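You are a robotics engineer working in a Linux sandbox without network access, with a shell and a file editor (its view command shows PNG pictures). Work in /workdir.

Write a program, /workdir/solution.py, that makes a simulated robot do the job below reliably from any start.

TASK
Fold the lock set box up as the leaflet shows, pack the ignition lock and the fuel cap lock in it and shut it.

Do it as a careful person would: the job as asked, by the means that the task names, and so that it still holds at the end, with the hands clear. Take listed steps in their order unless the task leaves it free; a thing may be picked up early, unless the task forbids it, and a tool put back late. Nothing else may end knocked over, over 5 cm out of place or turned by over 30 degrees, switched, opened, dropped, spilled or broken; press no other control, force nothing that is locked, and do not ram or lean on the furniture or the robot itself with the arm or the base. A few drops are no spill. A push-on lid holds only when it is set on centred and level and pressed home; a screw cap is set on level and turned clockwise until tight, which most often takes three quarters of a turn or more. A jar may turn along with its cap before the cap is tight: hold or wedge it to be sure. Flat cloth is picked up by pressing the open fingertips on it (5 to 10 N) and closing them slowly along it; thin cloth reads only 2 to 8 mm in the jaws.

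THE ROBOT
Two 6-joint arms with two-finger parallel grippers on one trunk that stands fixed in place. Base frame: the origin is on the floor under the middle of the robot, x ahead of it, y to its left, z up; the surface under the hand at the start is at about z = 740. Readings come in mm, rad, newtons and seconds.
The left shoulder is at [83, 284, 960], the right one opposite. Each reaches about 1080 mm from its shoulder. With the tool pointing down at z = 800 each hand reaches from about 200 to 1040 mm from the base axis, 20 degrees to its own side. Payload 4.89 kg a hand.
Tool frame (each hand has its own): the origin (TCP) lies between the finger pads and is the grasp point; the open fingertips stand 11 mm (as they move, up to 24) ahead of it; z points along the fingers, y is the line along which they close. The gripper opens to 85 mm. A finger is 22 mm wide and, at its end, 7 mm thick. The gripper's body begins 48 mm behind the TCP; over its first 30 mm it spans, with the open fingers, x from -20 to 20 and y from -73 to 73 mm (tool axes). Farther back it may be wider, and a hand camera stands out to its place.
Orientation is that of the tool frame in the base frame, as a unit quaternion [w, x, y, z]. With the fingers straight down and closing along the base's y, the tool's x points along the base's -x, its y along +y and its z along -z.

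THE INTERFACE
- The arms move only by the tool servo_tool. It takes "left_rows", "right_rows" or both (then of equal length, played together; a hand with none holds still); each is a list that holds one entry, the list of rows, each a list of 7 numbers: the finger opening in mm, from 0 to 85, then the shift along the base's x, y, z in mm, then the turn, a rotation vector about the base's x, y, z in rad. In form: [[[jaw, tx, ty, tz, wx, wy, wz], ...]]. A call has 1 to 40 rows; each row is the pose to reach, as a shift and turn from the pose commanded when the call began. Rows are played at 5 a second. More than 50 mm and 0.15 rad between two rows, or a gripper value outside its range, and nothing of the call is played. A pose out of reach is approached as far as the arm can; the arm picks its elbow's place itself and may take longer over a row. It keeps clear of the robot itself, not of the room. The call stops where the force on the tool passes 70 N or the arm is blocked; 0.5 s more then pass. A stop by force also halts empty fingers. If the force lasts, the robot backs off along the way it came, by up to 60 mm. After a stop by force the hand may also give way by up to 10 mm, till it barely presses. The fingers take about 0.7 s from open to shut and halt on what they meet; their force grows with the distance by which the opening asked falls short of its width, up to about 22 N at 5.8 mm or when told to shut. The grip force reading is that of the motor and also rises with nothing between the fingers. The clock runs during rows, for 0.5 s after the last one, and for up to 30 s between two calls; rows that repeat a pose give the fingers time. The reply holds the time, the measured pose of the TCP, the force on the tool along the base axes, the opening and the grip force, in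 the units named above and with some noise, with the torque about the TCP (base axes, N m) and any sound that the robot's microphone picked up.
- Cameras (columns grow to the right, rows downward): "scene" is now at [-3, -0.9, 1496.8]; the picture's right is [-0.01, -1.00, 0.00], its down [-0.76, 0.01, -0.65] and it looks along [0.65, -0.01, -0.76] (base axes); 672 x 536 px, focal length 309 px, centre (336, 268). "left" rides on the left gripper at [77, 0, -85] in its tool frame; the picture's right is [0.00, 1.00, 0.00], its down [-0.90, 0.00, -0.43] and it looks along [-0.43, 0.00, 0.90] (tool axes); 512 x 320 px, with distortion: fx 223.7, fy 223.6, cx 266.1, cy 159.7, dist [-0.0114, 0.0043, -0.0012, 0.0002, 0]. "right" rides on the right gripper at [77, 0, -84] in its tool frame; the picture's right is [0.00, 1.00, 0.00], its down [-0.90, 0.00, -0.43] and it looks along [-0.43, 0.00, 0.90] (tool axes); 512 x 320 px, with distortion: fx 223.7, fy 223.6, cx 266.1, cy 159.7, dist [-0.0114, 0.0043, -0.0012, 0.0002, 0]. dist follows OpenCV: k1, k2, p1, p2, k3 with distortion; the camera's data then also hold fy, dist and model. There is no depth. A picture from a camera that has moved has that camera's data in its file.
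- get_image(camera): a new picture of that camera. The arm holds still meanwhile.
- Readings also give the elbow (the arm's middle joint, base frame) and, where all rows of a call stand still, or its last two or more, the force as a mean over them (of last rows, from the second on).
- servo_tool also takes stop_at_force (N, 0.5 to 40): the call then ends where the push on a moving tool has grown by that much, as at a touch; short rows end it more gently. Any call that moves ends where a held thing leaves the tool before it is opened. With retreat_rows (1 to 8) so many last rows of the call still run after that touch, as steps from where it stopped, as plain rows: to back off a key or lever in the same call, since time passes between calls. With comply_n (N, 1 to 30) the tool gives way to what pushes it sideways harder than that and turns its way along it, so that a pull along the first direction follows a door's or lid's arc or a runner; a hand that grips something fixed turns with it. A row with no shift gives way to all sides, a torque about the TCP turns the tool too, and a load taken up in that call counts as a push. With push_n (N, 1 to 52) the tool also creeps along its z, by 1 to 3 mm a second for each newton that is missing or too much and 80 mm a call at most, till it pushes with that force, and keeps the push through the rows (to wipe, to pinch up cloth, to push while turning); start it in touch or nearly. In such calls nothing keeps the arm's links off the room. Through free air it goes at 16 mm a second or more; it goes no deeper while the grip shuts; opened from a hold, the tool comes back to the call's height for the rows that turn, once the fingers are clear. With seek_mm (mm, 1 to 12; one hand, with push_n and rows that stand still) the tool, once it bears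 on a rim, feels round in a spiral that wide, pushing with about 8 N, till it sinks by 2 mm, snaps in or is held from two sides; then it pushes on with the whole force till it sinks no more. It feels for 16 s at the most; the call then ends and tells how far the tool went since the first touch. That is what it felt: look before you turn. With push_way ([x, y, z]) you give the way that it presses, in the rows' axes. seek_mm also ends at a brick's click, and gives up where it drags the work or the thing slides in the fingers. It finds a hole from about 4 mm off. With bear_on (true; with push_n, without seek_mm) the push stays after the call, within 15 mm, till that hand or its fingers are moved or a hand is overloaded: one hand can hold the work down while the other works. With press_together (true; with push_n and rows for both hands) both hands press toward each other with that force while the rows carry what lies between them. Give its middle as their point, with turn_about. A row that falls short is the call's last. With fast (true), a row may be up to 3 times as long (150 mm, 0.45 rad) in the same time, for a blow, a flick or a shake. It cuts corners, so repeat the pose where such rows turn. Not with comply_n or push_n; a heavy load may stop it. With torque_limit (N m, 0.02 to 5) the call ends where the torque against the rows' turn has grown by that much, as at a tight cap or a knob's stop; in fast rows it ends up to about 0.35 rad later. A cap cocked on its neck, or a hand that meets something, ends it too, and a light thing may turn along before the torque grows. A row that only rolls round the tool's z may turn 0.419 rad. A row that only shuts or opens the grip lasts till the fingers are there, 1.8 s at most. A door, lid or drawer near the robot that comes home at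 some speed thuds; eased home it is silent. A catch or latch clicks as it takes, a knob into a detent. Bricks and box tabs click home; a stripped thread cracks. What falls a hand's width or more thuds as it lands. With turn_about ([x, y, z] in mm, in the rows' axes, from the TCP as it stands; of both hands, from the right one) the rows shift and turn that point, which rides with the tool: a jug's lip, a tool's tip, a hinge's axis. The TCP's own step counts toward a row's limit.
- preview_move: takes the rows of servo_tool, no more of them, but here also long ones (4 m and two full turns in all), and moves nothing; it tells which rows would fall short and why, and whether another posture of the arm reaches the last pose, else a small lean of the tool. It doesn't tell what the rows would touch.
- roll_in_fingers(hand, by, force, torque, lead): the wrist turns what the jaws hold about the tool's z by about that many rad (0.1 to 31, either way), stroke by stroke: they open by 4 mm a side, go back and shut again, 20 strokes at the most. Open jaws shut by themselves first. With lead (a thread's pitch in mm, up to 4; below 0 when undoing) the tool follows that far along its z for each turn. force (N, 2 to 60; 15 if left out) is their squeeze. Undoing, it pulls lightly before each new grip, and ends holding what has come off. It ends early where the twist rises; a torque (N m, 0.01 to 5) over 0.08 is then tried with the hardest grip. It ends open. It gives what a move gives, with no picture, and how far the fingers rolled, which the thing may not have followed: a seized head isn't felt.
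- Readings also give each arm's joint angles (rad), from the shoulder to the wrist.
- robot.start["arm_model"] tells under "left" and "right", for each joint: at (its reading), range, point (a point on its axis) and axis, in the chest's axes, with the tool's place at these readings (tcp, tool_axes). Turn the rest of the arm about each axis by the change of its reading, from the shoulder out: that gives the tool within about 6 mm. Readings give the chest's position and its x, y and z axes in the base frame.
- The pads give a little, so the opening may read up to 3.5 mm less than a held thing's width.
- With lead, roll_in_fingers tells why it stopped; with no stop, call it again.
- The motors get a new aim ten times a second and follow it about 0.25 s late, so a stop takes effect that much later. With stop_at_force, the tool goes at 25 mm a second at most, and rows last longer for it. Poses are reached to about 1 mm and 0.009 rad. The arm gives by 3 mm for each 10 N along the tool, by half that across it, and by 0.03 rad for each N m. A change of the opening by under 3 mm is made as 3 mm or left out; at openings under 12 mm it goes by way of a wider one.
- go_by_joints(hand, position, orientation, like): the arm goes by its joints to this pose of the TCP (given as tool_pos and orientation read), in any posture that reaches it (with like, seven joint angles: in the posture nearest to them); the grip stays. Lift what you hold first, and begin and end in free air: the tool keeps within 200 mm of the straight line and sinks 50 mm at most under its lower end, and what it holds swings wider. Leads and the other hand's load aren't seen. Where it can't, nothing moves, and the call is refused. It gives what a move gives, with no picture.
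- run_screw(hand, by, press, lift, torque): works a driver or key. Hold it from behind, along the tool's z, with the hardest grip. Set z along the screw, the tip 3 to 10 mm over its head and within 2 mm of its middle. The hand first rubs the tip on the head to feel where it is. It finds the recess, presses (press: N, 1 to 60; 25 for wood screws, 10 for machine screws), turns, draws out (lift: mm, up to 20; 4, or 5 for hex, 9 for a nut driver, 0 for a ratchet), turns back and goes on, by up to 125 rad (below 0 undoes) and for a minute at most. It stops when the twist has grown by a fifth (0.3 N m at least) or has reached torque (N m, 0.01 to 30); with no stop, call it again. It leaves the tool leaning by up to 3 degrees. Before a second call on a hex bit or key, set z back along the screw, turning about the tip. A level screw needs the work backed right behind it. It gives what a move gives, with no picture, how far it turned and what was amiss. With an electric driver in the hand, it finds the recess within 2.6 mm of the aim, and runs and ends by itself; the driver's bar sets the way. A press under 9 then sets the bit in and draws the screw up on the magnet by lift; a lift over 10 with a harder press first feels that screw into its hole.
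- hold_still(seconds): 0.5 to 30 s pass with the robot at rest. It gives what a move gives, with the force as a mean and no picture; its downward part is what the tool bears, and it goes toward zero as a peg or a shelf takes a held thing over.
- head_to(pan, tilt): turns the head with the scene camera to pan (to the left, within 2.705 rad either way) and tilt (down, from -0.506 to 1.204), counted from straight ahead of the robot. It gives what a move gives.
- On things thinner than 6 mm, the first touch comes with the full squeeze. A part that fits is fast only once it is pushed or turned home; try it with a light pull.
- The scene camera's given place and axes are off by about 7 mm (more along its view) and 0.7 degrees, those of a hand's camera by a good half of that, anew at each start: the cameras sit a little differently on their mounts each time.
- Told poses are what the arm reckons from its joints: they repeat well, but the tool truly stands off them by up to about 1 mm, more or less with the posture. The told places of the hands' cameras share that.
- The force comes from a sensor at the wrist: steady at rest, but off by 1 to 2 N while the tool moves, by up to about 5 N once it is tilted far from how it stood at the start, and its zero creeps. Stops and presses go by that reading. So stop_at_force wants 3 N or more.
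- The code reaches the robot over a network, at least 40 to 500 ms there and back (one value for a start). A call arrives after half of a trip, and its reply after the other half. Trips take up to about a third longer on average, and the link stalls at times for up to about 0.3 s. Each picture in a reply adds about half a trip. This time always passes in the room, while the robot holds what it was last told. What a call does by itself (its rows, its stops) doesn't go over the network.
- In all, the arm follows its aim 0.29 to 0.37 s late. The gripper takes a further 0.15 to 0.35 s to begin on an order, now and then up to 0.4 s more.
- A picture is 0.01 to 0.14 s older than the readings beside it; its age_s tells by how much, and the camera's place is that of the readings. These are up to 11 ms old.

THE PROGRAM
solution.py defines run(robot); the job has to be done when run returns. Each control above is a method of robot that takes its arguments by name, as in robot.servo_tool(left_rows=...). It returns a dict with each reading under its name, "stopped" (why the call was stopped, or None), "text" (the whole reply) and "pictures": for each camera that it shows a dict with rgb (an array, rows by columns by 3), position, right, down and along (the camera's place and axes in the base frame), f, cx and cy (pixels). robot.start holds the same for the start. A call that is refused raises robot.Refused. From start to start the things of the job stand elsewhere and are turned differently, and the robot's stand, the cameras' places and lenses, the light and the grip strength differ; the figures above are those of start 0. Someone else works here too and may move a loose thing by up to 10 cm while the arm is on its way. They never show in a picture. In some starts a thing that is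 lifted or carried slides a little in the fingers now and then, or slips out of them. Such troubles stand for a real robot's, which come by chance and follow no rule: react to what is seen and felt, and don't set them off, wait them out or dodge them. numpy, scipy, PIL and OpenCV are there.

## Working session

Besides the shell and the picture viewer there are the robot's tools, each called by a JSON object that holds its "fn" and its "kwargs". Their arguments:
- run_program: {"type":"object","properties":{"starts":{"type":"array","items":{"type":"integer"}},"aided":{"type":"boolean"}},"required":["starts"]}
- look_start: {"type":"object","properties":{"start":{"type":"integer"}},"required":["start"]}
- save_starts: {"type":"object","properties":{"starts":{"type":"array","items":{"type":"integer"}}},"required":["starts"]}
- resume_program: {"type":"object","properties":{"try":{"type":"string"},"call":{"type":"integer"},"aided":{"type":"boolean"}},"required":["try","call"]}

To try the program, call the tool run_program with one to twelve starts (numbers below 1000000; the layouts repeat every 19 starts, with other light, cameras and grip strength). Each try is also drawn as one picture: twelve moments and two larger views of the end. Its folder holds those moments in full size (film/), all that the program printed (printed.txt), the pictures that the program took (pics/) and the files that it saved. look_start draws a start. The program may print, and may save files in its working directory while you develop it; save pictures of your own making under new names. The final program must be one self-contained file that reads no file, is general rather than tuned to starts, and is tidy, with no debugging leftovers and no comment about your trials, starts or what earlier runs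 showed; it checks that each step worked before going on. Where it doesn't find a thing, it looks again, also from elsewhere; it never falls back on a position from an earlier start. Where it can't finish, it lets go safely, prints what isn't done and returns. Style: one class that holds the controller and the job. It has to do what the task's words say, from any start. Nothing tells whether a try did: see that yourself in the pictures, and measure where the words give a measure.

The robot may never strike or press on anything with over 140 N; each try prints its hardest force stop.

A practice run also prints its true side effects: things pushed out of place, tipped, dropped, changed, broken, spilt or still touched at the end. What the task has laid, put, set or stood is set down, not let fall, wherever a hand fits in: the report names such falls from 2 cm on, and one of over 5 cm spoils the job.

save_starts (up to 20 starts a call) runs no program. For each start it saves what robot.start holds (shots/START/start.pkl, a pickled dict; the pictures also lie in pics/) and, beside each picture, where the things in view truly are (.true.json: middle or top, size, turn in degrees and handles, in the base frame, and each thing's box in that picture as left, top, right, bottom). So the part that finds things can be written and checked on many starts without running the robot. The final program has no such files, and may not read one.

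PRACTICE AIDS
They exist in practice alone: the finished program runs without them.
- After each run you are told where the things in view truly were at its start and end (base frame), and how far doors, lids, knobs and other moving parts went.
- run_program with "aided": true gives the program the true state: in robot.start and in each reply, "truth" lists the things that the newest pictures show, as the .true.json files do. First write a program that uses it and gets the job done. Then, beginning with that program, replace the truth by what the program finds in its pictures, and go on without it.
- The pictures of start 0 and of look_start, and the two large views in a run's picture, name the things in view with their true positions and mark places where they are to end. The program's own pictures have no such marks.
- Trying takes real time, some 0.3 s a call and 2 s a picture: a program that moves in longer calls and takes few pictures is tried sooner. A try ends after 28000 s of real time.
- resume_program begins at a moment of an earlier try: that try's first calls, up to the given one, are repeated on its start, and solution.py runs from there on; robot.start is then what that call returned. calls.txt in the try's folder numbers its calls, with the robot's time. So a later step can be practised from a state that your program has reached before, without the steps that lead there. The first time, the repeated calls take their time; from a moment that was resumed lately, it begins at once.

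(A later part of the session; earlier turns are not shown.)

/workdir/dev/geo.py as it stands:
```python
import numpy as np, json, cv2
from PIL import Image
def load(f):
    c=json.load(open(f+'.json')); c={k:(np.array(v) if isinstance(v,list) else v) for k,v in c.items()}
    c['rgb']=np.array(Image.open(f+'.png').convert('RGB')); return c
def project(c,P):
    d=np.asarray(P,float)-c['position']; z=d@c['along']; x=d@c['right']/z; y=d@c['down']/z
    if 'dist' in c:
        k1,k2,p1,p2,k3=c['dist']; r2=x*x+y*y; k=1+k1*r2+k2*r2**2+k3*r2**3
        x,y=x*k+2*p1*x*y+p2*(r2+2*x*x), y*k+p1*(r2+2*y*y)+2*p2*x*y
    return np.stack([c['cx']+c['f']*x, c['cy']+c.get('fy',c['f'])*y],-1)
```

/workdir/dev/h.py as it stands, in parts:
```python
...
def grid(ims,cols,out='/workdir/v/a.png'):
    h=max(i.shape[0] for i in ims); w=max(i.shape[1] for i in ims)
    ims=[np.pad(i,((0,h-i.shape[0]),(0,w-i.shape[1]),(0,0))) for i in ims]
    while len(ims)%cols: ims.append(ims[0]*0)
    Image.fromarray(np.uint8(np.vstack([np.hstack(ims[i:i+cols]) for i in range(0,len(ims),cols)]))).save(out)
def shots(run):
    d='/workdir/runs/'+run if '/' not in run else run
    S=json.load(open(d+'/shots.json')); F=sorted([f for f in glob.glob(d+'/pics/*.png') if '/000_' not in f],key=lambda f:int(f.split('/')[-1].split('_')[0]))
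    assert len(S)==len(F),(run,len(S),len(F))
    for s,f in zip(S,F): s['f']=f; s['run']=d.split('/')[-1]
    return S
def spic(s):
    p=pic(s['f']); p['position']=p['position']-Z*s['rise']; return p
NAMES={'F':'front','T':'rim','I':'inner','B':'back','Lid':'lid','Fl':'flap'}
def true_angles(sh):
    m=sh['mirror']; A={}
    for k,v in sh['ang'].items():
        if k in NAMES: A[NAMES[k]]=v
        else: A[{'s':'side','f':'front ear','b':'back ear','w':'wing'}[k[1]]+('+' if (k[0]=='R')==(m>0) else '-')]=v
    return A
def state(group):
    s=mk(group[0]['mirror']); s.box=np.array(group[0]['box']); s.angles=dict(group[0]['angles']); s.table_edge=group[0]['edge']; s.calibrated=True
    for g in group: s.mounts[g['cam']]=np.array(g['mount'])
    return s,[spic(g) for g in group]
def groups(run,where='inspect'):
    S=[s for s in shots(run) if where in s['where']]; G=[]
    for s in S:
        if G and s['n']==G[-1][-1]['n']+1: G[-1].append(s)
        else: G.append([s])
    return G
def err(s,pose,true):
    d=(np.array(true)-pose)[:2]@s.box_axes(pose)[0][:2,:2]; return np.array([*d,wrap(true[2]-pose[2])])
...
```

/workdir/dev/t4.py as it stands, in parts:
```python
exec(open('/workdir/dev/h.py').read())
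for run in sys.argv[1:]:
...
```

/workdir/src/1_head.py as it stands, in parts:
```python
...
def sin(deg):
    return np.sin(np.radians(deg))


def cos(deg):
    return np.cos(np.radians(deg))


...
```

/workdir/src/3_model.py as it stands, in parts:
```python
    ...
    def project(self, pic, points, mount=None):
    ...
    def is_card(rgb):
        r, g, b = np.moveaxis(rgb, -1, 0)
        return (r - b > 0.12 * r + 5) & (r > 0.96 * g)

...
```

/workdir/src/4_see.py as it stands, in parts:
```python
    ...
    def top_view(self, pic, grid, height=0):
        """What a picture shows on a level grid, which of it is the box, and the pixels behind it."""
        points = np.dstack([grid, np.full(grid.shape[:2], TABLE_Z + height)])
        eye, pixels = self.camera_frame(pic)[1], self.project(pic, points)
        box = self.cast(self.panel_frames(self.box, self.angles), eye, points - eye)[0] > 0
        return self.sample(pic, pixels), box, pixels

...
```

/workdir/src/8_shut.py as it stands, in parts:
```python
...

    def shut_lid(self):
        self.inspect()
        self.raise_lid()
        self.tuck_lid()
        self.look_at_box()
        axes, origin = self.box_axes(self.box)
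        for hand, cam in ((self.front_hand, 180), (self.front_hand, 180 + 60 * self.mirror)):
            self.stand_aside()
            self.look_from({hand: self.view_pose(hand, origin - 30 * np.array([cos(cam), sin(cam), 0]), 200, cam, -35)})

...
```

```bash
cd /workdir && d=$(ls -d runs/* | tail -1); grep -E ">>|STOP|heard|Error" $d/log.txt | sed -E 's/^([0-9]+ [a-z_]+).*(STOP.{0,90}|heard.*).*/\1 \2/' | cut -c1-170
```

```text
  >> grasped t=44.9 rel=[  0.  -1. -15.] z=[753.0, 787.0] yaw=24.0 tilt=0 w=30.0 g=22.0 f=[-0.7  0.1 -2.4]
8 L[342.6 131.5 41.5]f[0 0 0]w0 box(0.0,0.0,0.0) STOP stopped in row 1 (right hand): the held thing left the tool; the commanded pose is now the measured one
  >> up t=46.1 rel=[ -7.  -8. -48.] z=[740.0, 774.0] yaw=21.0 tilt=0 w=0.0 g=16.0 f=[-0.3 -0.2 -0.4]
  >> move t=47.3 rel=[-16.  31. -48.] z=[740.0, 774.0] yaw=21.0 tilt=0 w=0.0 g=15.9 f=[-0.4 -0.2  0. ]
  >> down t=50.7 rel=[-17.  31. -12.] z=[740.0, 774.0] yaw=21.0 tilt=0 w=0.0 g=15.8 f=[-0.6  0.3  0.3]
  >> free t=53.8 rel=[ -26.   51. -101.] z=[740.0, 774.0] yaw=24.0 tilt=0 w=60.8 g=0.0 f=[-0.7  0.4 -1.1]
  >> grasped t=63.0 rel=[  0.  -1. -16.] z=[753.0, 787.0] yaw=24.0 tilt=0 w=29.7 g=21.3 f=[ 0.2  0.8 -3.1]
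19 L[326.3 145. 41.3]f[0 0 0]w0 box(0.0,-0.0,0.0) STOP stopped in row 1 (right hand): the held thing left the tool; the commanded pose is now the measured one
  >> up t=64.2 rel=[-16.  -7. -48.] z=[740.0, 774.0] yaw=16.0 tilt=0 w=0.0 g=15.8 f=[-0.1 -0.1 -0.4]
  >> move t=65.4 rel=[-26.  32. -48.] z=[740.0, 774.0] yaw=16.0 tilt=0 w=0.0 g=16.3 f=[-0.   0.1 -0.9]
  >> down t=68.8 rel=[-26.  32. -11.] z=[740.0, 774.0] yaw=16.0 tilt=0 w=0.0 g=15.5 f=[-1.   0.6  0.1]
  >> free t=71.7 rel=[ -34.   49. -101.] z=[740.0, 774.0] yaw=18.0 tilt=0 w=60.5 g=0.0 f=[-0.1 -0.  -0.9]
  >> grasped t=80.4 rel=[  0.  -1. -16.] z=[753.0, 787.0] yaw=18.0 tilt=0 w=29.7 g=22.0 f=[-0.6  0.2 -2.4]
  >> up t=81.4 rel=[  1.  -1. -16.] z=[773.0, 807.0] yaw=18.0 tilt=0 w=29.7 g=22.0 f=[-0.4 -0.2 -2.8]
  >> move t=82.7 rel=[ -0.  -1. -16.] z=[773.0, 807.0] yaw=18.0 tilt=0 w=29.7 g=22.0 f=[-0.9 -0.2 -2.2]
  >> move t=83.9 rel=[  1.  -1. -15.] z=[773.0, 807.0] yaw=18.0 tilt=0 w=29.7 g=21.8 f=[-0.1  0.1 -2.2]
  >> move t=85.1 rel=[ -0.  -1. -15.] z=[773.0, 807.0] yaw=18.0 tilt=0 w=29.7 g=21.6 f=[-0.6  0.5 -2.5]
  >> move t=86.2 rel=[  1.  -1. -15.] z=[773.0, 807.0] yaw=18.0 tilt=0 w=29.7 g=21.6 f=[-0.1 -0.5 -2.5]
  >> move t=87.4 rel=[  1.  -1. -15.] z=[773.0, 807.0] yaw=18.0 tilt=0 w=29.7 g=21.7 f=[-0.1  0.2 -2.4]
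  >> move t=88.6 rel=[  1.  -1. -15.] z=[773.0, 807.0] yaw=18.0 tilt=0 w=29.7 g=22.1 f=[ 0.4 -0.3 -1.9]
37 L[311. 165.4 9.1]f[0 1 -2]w30 box(0.0,-0.0,0.0) STOP stopped in row 13 (right hand): the force on the tool changed by as much as was asked; the commanded pose now 
  >> down t=91.9 rel=[  1.  -1. -16.] z=[740.0, 774.0] yaw=18.0 tilt=0 w=29.7 g=22.3 f=[-0.   0.5 -2.3]
  >> free t=94.9 rel=[   1.   -1. -106.] z=[740.0, 774.0] yaw=18.0 tilt=0 w=59.9 g=0.0 f=[-0.5  0.7 -1.1]
  >> grasped t=104.1 rel=[ -1.  -1. -15.] z=[752.0, 787.0] yaw=18.0 tilt=0 w=29.7 g=21.9 f=[-0.4  0.3 -2.6]
  >> up t=105.3 rel=[ -0.  -2. -16.] z=[802.0, 836.0] yaw=18.0 tilt=0 w=29.7 g=21.6 f=[-0.4  0.3 -3.1]
  >> move t=106.4 rel=[  0.  -1. -15.] z=[803.0, 837.0] yaw=18.0 tilt=0 w=29.7 g=22.1 f=[-0.9 -0.  -2.1]
  >> move t=107.6 rel=[ -0.  -1. -15.] z=[803.0, 837.0] yaw=18.0 tilt=0 w=29.7 g=22.1 f=[ 0.2  0.1 -2. ]
  >> move t=108.8 rel=[  0.  -1. -15.] z=[803.0, 837.0] yaw=18.0 tilt=0 w=29.7 g=22.0 f=[-0.6  0.6 -2.4]
  >> move t=109.9 rel=[ -0.  -1. -15.] z=[803.0, 837.0] yaw=18.0 tilt=0 w=29.7 g=21.9 f=[ 0.3  0.6 -2.3]
  >> move t=111.1 rel=[  0.  -1. -16.] z=[803.0, 837.0] yaw=18.0 tilt=0 w=29.7 g=21.6 f=[-1.3  0.8 -2.5]
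  >> move t=112.3 rel=[  0.  -1. -16.] z=[803.0, 837.0] yaw=18.0 tilt=0 w=29.7 g=21.8 f=[ 0.4 -0.2 -1.9]
53 L[312.3 164.3 8.8]f[0 0 -2]w30 box(0.0,-0.0,0.0) STOP stopped in row 23 (right hand): the force on the tool changed by as much as was asked; the commanded pose now 
  >> down t=117.6 rel=[ -0.  -1. -15.] z=[740.0, 774.0] yaw=18.0 tilt=0 w=29.7 g=21.4 f=[-0.4  0.1 -1.5]
  >> free t=120.6 rel=[   0.   -1. -105.] z=[740.0, 774.0] yaw=18.0 tilt=0 w=59.9 g=0.2 f=[-0.2  0.3 -0.5]
  >> grasped t=129.8 rel=[  0.  -1. -16.] z=[752.0, 787.0] yaw=18.0 tilt=0 w=29.7 g=21.9 f=[-0.7 -0.1 -2.9]
  >> up t=130.9 rel=[  0.  -1. -16.] z=[803.0, 837.0] yaw=18.0 tilt=0 w=29.7 g=21.3 f=[-0.5 -0.1 -2.5]
  >> move t=132.1 rel=[  0.  -1. -16.] z=[803.0, 837.0] yaw=18.0 tilt=0 w=29.7 g=21.8 f=[-0.2  0.7 -1.8]
  >> move t=133.3 rel=[  0.  -0. -16.] z=[803.0, 837.0] yaw=18.0 tilt=0 w=29.7 g=22.2 f=[ 0.2  0.3 -2.4]
  >> move t=134.5 rel=[  0.  -1. -16.] z=[803.0, 837.0] yaw=18.0 tilt=0 w=29.7 g=21.8 f=[-1.   0.6 -2.3]
  >> move t=135.6 rel=[  1.  -1. -16.] z=[803.0, 837.0] yaw=18.0 tilt=0 w=29.7 g=22.0 f=[-0.1  0.1 -2.5]
  >> move t=136.8 rel=[  1.  -1. -16.] z=[803.0, 837.0] yaw=18.0 tilt=0 w=29.7 g=21.7 f=[-1.   0.7 -2.2]
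  >> move t=138.0 rel=[  0.  -1. -15.] z=[803.0, 837.0] yaw=18.0 tilt=0 w=29.7 g=21.9 f=[-0.   0.1 -2.4]
69 L[312.4 165. 9.7]f[0 0 -2]w30 box(0.0,-0.0,0.0) STOP stopped in row 23 (right hand): the force on the tool changed by as much as was asked; the commanded pose now 
  >> down t=143.3 rel=[  0.  -0. -16.] z=[740.0, 774.0] yaw=18.0 tilt=0 w=29.7 g=21.7 f=[-0.2  0.3 -2.4]
  >> free t=146.2 rel=[   0.   -1. -106.] z=[740.0, 774.0] yaw=18.0 tilt=0 w=59.9 g=0.0 f=[-0.5  0.3 -0.6]
```

```bash
cd /workdir && cat > dev/t5.py <<'E'
exec(open('/workdir/dev/h.py').read())
ims=[]
for run in sorted(glob.glob('/workdir/runs/03[23]_*')):
    seen=set()
    for sh in shots(run):
        if 'examine' not in sh['where']: continue
        s,(p,)=state([sh])
        for name,t in sh['locks'].items():
            c=np.array(t['centre'][:2]); px=s.project(p,np.array([*c,757.]))
            if not(150<px[0]<380 and 40<px[1]<160) or (name,sh['cam']) in seen: continue
            seen.add((name,sh['cam']))
            G=np.stack(np.meshgrid(*[np.arange(-100,100,1.25)]*2,indexing='ij'),-1)+c
            top,box,pix=s.top_view(p,G,17); b=cv2.GaussianBlur(top,(0,0),1.2); g=b@[-1,2,-1.]/(b.sum(-1)+1)
            u=(G-c)@np.array([[cos(t['yaw']),-sin(t['yaw'])],[sin(t['yaw']),cos(t['yaw'])]])
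            ins=(abs(u[...,0])<35)&(abs(u[...,1])<11) if name[0]=='i' else np.linalg.norm(u,axis=-1)<24
            out=(np.linalg.norm(u,axis=-1)>(66 if name[0]=='i' else 40))&~ndimage.binary_dilation(box,iterations=8)&(pix[...,1]<185)&(top.max(-1)>0)&(G[...,0]>sh['edge']+40)
            m=np.median(g[out]); print(sh['run'],sh['cam'],name[:3],f"table {m:.3f} low {np.percentile(g[out],1)-m:.3f} lock50 {np.median(g[ins])-m:.3f} lock95 {np.percentile(g[ins],95)-m:.3f}")
            ims+= [np.hstack([top,np.repeat(np.clip(200+(g-m)*1500,0,255)[...,None],3,-1)])]
grid(ims,5)
E
python3 dev/t5.py
```

```text
032_start1 left fue table 0.098 low -0.016 lock50 -0.088 lock95 -0.080
032_start1 right ign table 0.088 low -0.019 lock50 -0.082 lock95 -0.063
032_start16 left fue table 0.089 low -0.018 lock50 -0.086 lock95 -0.079
032_start4 right ign table 0.097 low -0.013 lock50 -0.083 lock95 -0.072
032_start9 right ign table 0.105 low -0.016 lock50 -0.081 lock95 -0.064
032_start9 left fue table 0.096 low -0.014 lock50 -0.087 lock95 -0.078
033_start0 right ign table 0.108 low -0.026 lock50 -0.086 lock95 -0.071
033_start0 left fue table 0.098 low -0.014 lock50 -0.088 lock95 -0.082
033_start1 left fue table 0.098 low -0.015 lock50 -0.088 lock95 -0.080
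033_start1 right ign table 0.088 low -0.020 lock50 -0.082 lock95 -0.063
033_start2 left fue table 0.104 low -0.015 lock50 -0.091 lock95 -0.083
033_start2 right ign table 0.109 low -0.014 lock50 -0.082 lock95 -0.070
033_start3 right ign table 0.092 low -0.026 lock50 -0.080 lock95 -0.065
033_start3 left fue table 0.080 low -0.022 lock50 -0.075 lock95 -0.067
033_start3 left ign table 0.080 low -0.015 lock50 -0.075 lock95 -0.069
033_start4 right ign table 0.096 low -0.014 lock50 -0.084 lock95 -0.071
033_start4 left fue table 0.107 low -0.014 lock50 -0.086 lock95 -0.076
```

View /workdir/v/a.png

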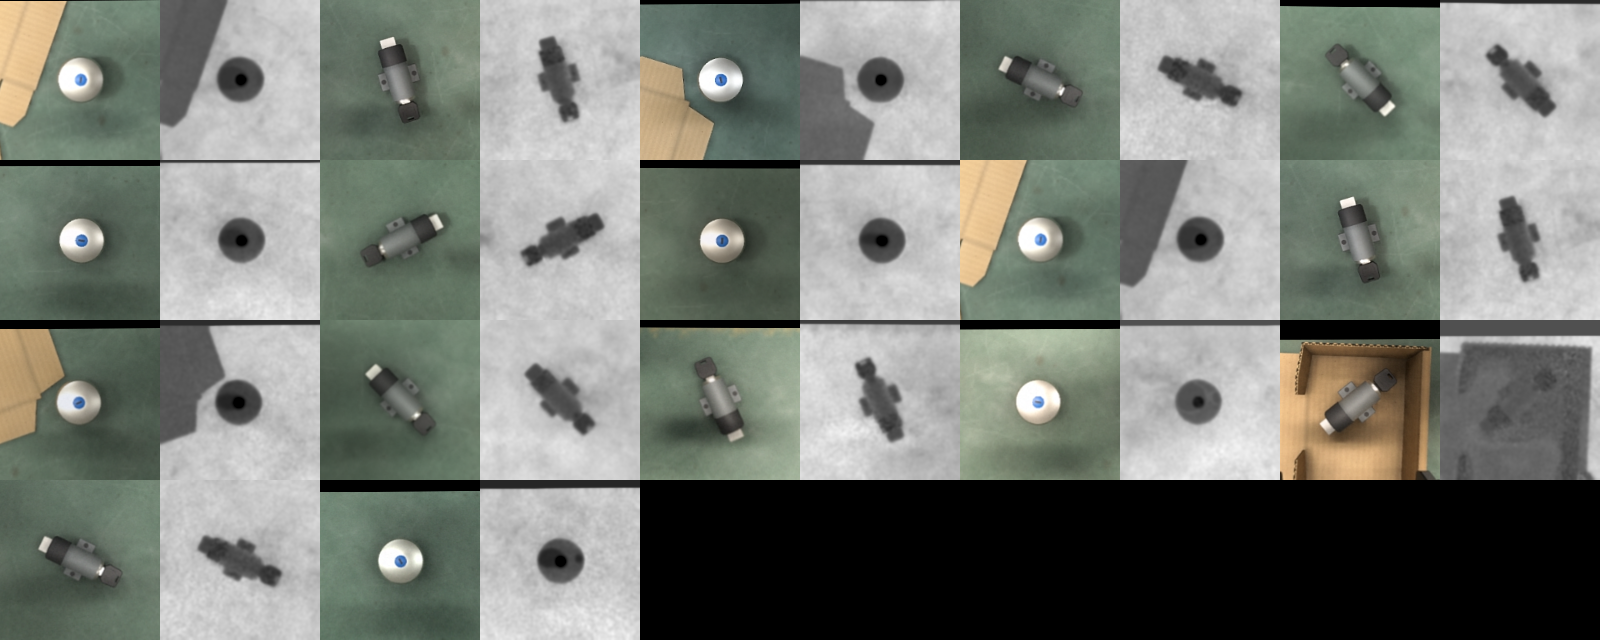

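```bash
cd /workdir && cat > dev/t6.py <<'E'
exec(open('/workdir/dev/h.py').read())
ims=[]
for run in sorted(glob.glob('/workdir/runs/03[23]_*')):
    G=[g for g in groups(run) if 'shut_lid' in g[0]['where']]
    if not G: continue
    for sh in G[0]:
        s,(p,)=state([sh])
        if np.linalg.norm(p['position'][:2]-s.box[:2])>170: continue
        Gd=np.stack(np.meshgrid(*[np.arange(-125,125,1.25)]*2,indexing='ij'),-1)+s.box[:2]
        top,box,pix=s.top_view(p,Gd,20); b=cv2.GaussianBlur(top,(0,0),1.2); w=b@[1,0,-1.]/(b.sum(-1)+1)
        m=np.median(w[box&s.is_card(b)]); print(sh['run'],m,np.percentile(w[box&s.is_card(b)],[10,90]))
        ims+=[np.hstack([top,np.repeat(np.clip(200+(w-m)*900,0,255)[...,None],3,-1),np.repeat((w<m-.085)[...,None]*255,3,-1)])]
grid(ims,2)
E
python3 dev/t6.py
```

```text
032_start1 0.16638444412136139 [0.14 0.24]
032_start9 0.16190212928765318 [0.15 0.21]
033_start0 0.17649472237434716 [0.16 0.2 ]
033_start1 0.16274226508762268 [0.14 0.24]
033_start2 0.16553990740492944 [0.15 0.19]
033_start4 0.15630400594804036 [0.14 0.2 ]
```

View /workdir/v/a.png

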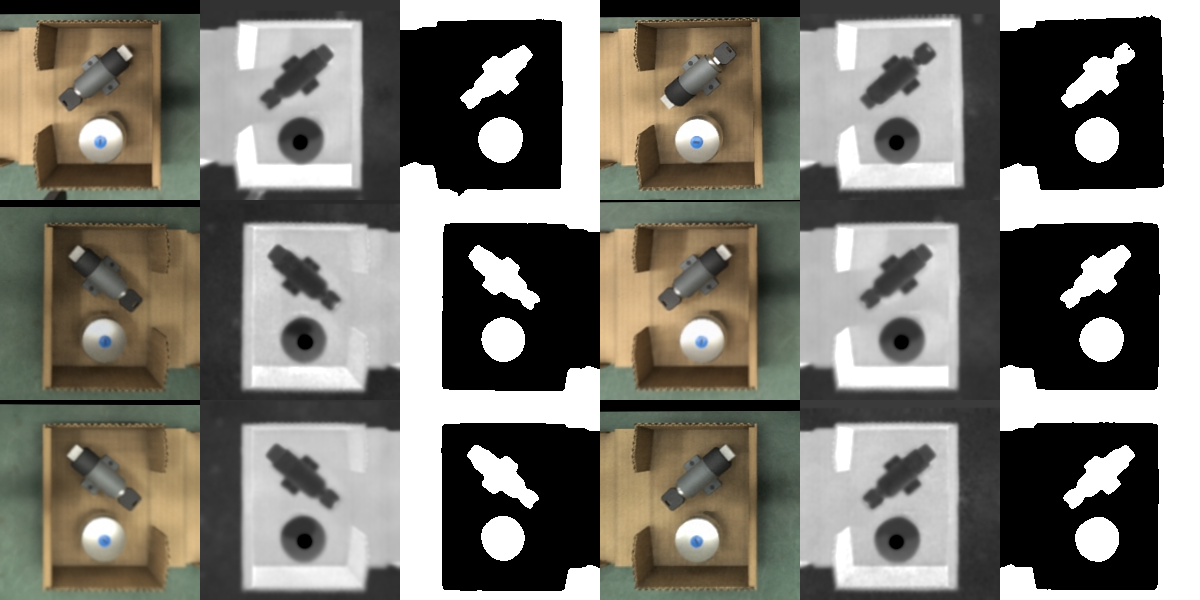

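```bash
cd /workdir && python3 - <<'E'
exec(open('/workdir/dev/h.py').read())
ims=[]
for run in ('033_start0','033_start1','033_start2'):
    S=[s for s in shots(run) if 'shut_lid' in s['where'] and 'inspect' not in s['where']]
    for sh in S:
        s,(p,)=state([sh])
        if np.linalg.norm(p['position'][:2]-s.box[:2])>170 and sh in S[:2]: continue
        print(run,sh['n'],true_angles(sh),err(s,s.box,sh['true']))
        ims.append(cv2.resize(p['rgb'][:230,60:460],None,fx=1.6,fy=1.6,interpolation=cv2.INTER_CUBIC))
grid(ims,3)
E
./sl 033_start0 "tuck_lid" 12 "Lf|Rf|Lb|Rb|Ls|Rs|Lw|Rw|F|I|T"
```

```text
033_start0 256 {'rim': 82.8, 'lid': 93.7, 'inner': 96.3, 'front': 89.4, 'flap': 86.2, 'front ear-': 89.6, 'wing+': 94.8, 'side+': 89.5, 'wing-': 94.9, 'side-': 89.7, 'back': 88.6, 'back ear+': 89.5} [ 1.78 -3.58  0.11]
033_start0 259 {'wing-': 94.9, 'lid': 93.7, 'side-': 89.7, 'rim': 82.8, 'front ear-': 89.6, 'inner': 96.3, 'flap': 86.2, 'back': 88.6, 'front': 89.4, 'back ear+': 89.5, 'wing+': 94.8, 'side+': 89.5} [ 1.78 -3.58  0.11]
033_start0 262 {'rim': 82.8, 'lid': 93.7, 'front ear-': 89.6, 'inner': 96.3, 'front': 89.4, 'flap': 86.2, 'wing-': 94.9, 'side-': 89.7, 'back ear-': 89.5, 'back': 88.6, 'wing+': 94.8, 'side+': 89.5} [ 1.78 -3.58  0.11]
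033_start1 272 {'rim': 81.3, 'lid': 94.4, 'inner': 97.7, 'front': 89.5, 'flap': 85.4, 'front ear-': 89.6, 'wing+': 94.5, 'side+': 89.6, 'wing-': 95.2, 'side-': 89.6, 'back': 87.8, 'back ear+': 89.4} [ 2.19 -3.26  0.19]
033_start1 276 {'wing-': 95.2, 'lid': 94.4, 'side-': 89.6, 'rim': 81.3, 'front ear-': 89.6, 'inner': 97.7, 'flap': 85.4, 'back': 87.8, 'front': 89.5, 'wing+': 94.5, 'side+': 89.6} [ 2.19 -3.26  0.19]
033_start1 279 {'rim': 81.3, 'lid': 94.4, 'front ear-': 89.6, 'inner': 97.7, 'front': 89.5, 'flap': 85.4, 'wing-': 95.2, 'side-': 89.6, 'back ear-': 89.4, 'back': 87.8, 'wing+': 94.5, 'side+': 89.6} [ 2.19 -3.26  0.19]
033_start2 280 {'rim': 88.0, 'lid': 95.1, 'inner': 91.1, 'front': 89.4, 'flap': 84.6, 'front ear-': 89.6, 'wing+': 95.7, 'side+': 89.7, 'wing-': 96.2, 'side-': 90.0, 'back': 87.6, 'back ear-': 89.4} [ 2.98 -1.2  -0.05]
033_start2 283 {'wing-': 96.2, 'lid': 95.1, 'side-': 90.0, 'rim': 88.0, 'front ear-': 89.6, 'inner': 91.1, 'flap': 84.6, 'back': 87.6, 'front': 89.4, 'wing+': 95.7, 'side+': 89.7} [ 2.98 -1.2  -0.05]
033_start2 286 {'rim': 88.0, 'front ear-': 89.6, 'lid': 95.1, 'inner': 91.1, 'front': 89.4, 'flap': 84.6, 'wing-': 96.2, 'side-': 90.0, 'back ear-': 89.4, 'back': 87.6, 'wing+': 95.7, 'side+': 89.7} [ 2.98 -1.2  -0.05]
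240 tuck_lid:1110<shut_lid L[0.4 2.7 118. ]f[0 0 1]w0 F[-30.9 -259.6 89.9]f[-1 2 0]w0 box(0.8,-1.8,0.3) B=90 Fl=48 Lid=45
241 tuck_lid:1111<shut_lid L[0. -17.1 90.2]f[1 1 1]w0 F[-30.9 -259.6 89.9]f[-2 2 0]w0 box(0.8,-1.8,0.3) B=90 Fl=48 Lid=65
242 tuck_lid:1112<shut_lid L[0. -17.1 90.2]f[0 1 1]w0 F[-0.2 -109.6 79. ]f[-1 1 0]w0 box(0.8,-1.8,0.3) B=90 Fl=48 Lid=65
243 tuck_lid:1113<shut_lid L[0.8 -14.8 96.5]f[-2 8 13]w0 F[-0.2 -63. 64.5]f[2 -5 -5]w0 box(1.8,-2.8,0.3) B=90 Fl=106 Lid=60
244 tuck_lid:1116<shut_lid L[0.8 -15. 96.5]f[-2 8 13]w0 F[-0.2 -62.8 64.4]f[2 -4 -5]w0 box(1.8,-2.8,0.3) B=90 Fl=106 Lid=60
245 tuck_lid:1118<shut_lid L[0.7 -17.9 92.6]f[-2 6 16]w0 F[-0. -63.7 58.5]f[2 -3 -5]w0 box(1.8,-3.6,0.1) B=90 Fl=108 Lid=63
246 tuck_lid:1118<shut_lid L[0.1 -20.5 81.6]f[-1 2 4]w0 F[0.1 -64.9 59.6]f[0 -1 -1]w0 box(1.8,-3.6,0.1) B=90 Fl=111 Lid=71
247 tuck_lid:1118<shut_lid L[0.1 -21.8 77.5]f[-2 3 5]w0 F[-0. -66.2 58.9]f[0 -2 -1]w0 box(1.8,-3.6,0.1) B=90 Fl=111 Lid=73
248 tuck_lid:1118<shut_lid L[0.1 -22.3 72.3]f[-1 4 5]w0 F[0.2 -68.7 58.7]f[0 -2 -1]w0 box(1.8,-3.6,0.1) B=89 Fl=103 Lid=78
249 tuck_lid:1121<shut_lid L[0.2 -23.1 71.1]f[0 1 2]w0 F[-0.1 -129.1 64.6]f[-1 2 0]w0 box(1.8,-3.6,0.1) B=89 Fl=96 Lid=79
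250 tuck_lid:1122<shut_lid L[0.1 -26.2 48.5]f[0 -1 3]w0 F[-0.1 -129.2 64.7]f[-1 2 0]w0 box(1.8,-3.6,0.1) B=89 Fl=86 Lid=93
251 tuck_lid:1123<shut_lid L[0.1 -26. 48.5]f[0 0 3]w0 F[-0.1 -129.2 64.7]f[-1 2 -1]w0 box(1.8,-3.6,0.1) B=89 Fl=86 Lid=94
252 tuck_lid:1124<shut_lid L[0.2 -25.8 67.5]f[0 0 0]w0 F[-0.1 -129.2 64.7]f[-1 2 -1]w0 box(1.8,-3.6,0.1) B=89 Fl=86 Lid=94
```

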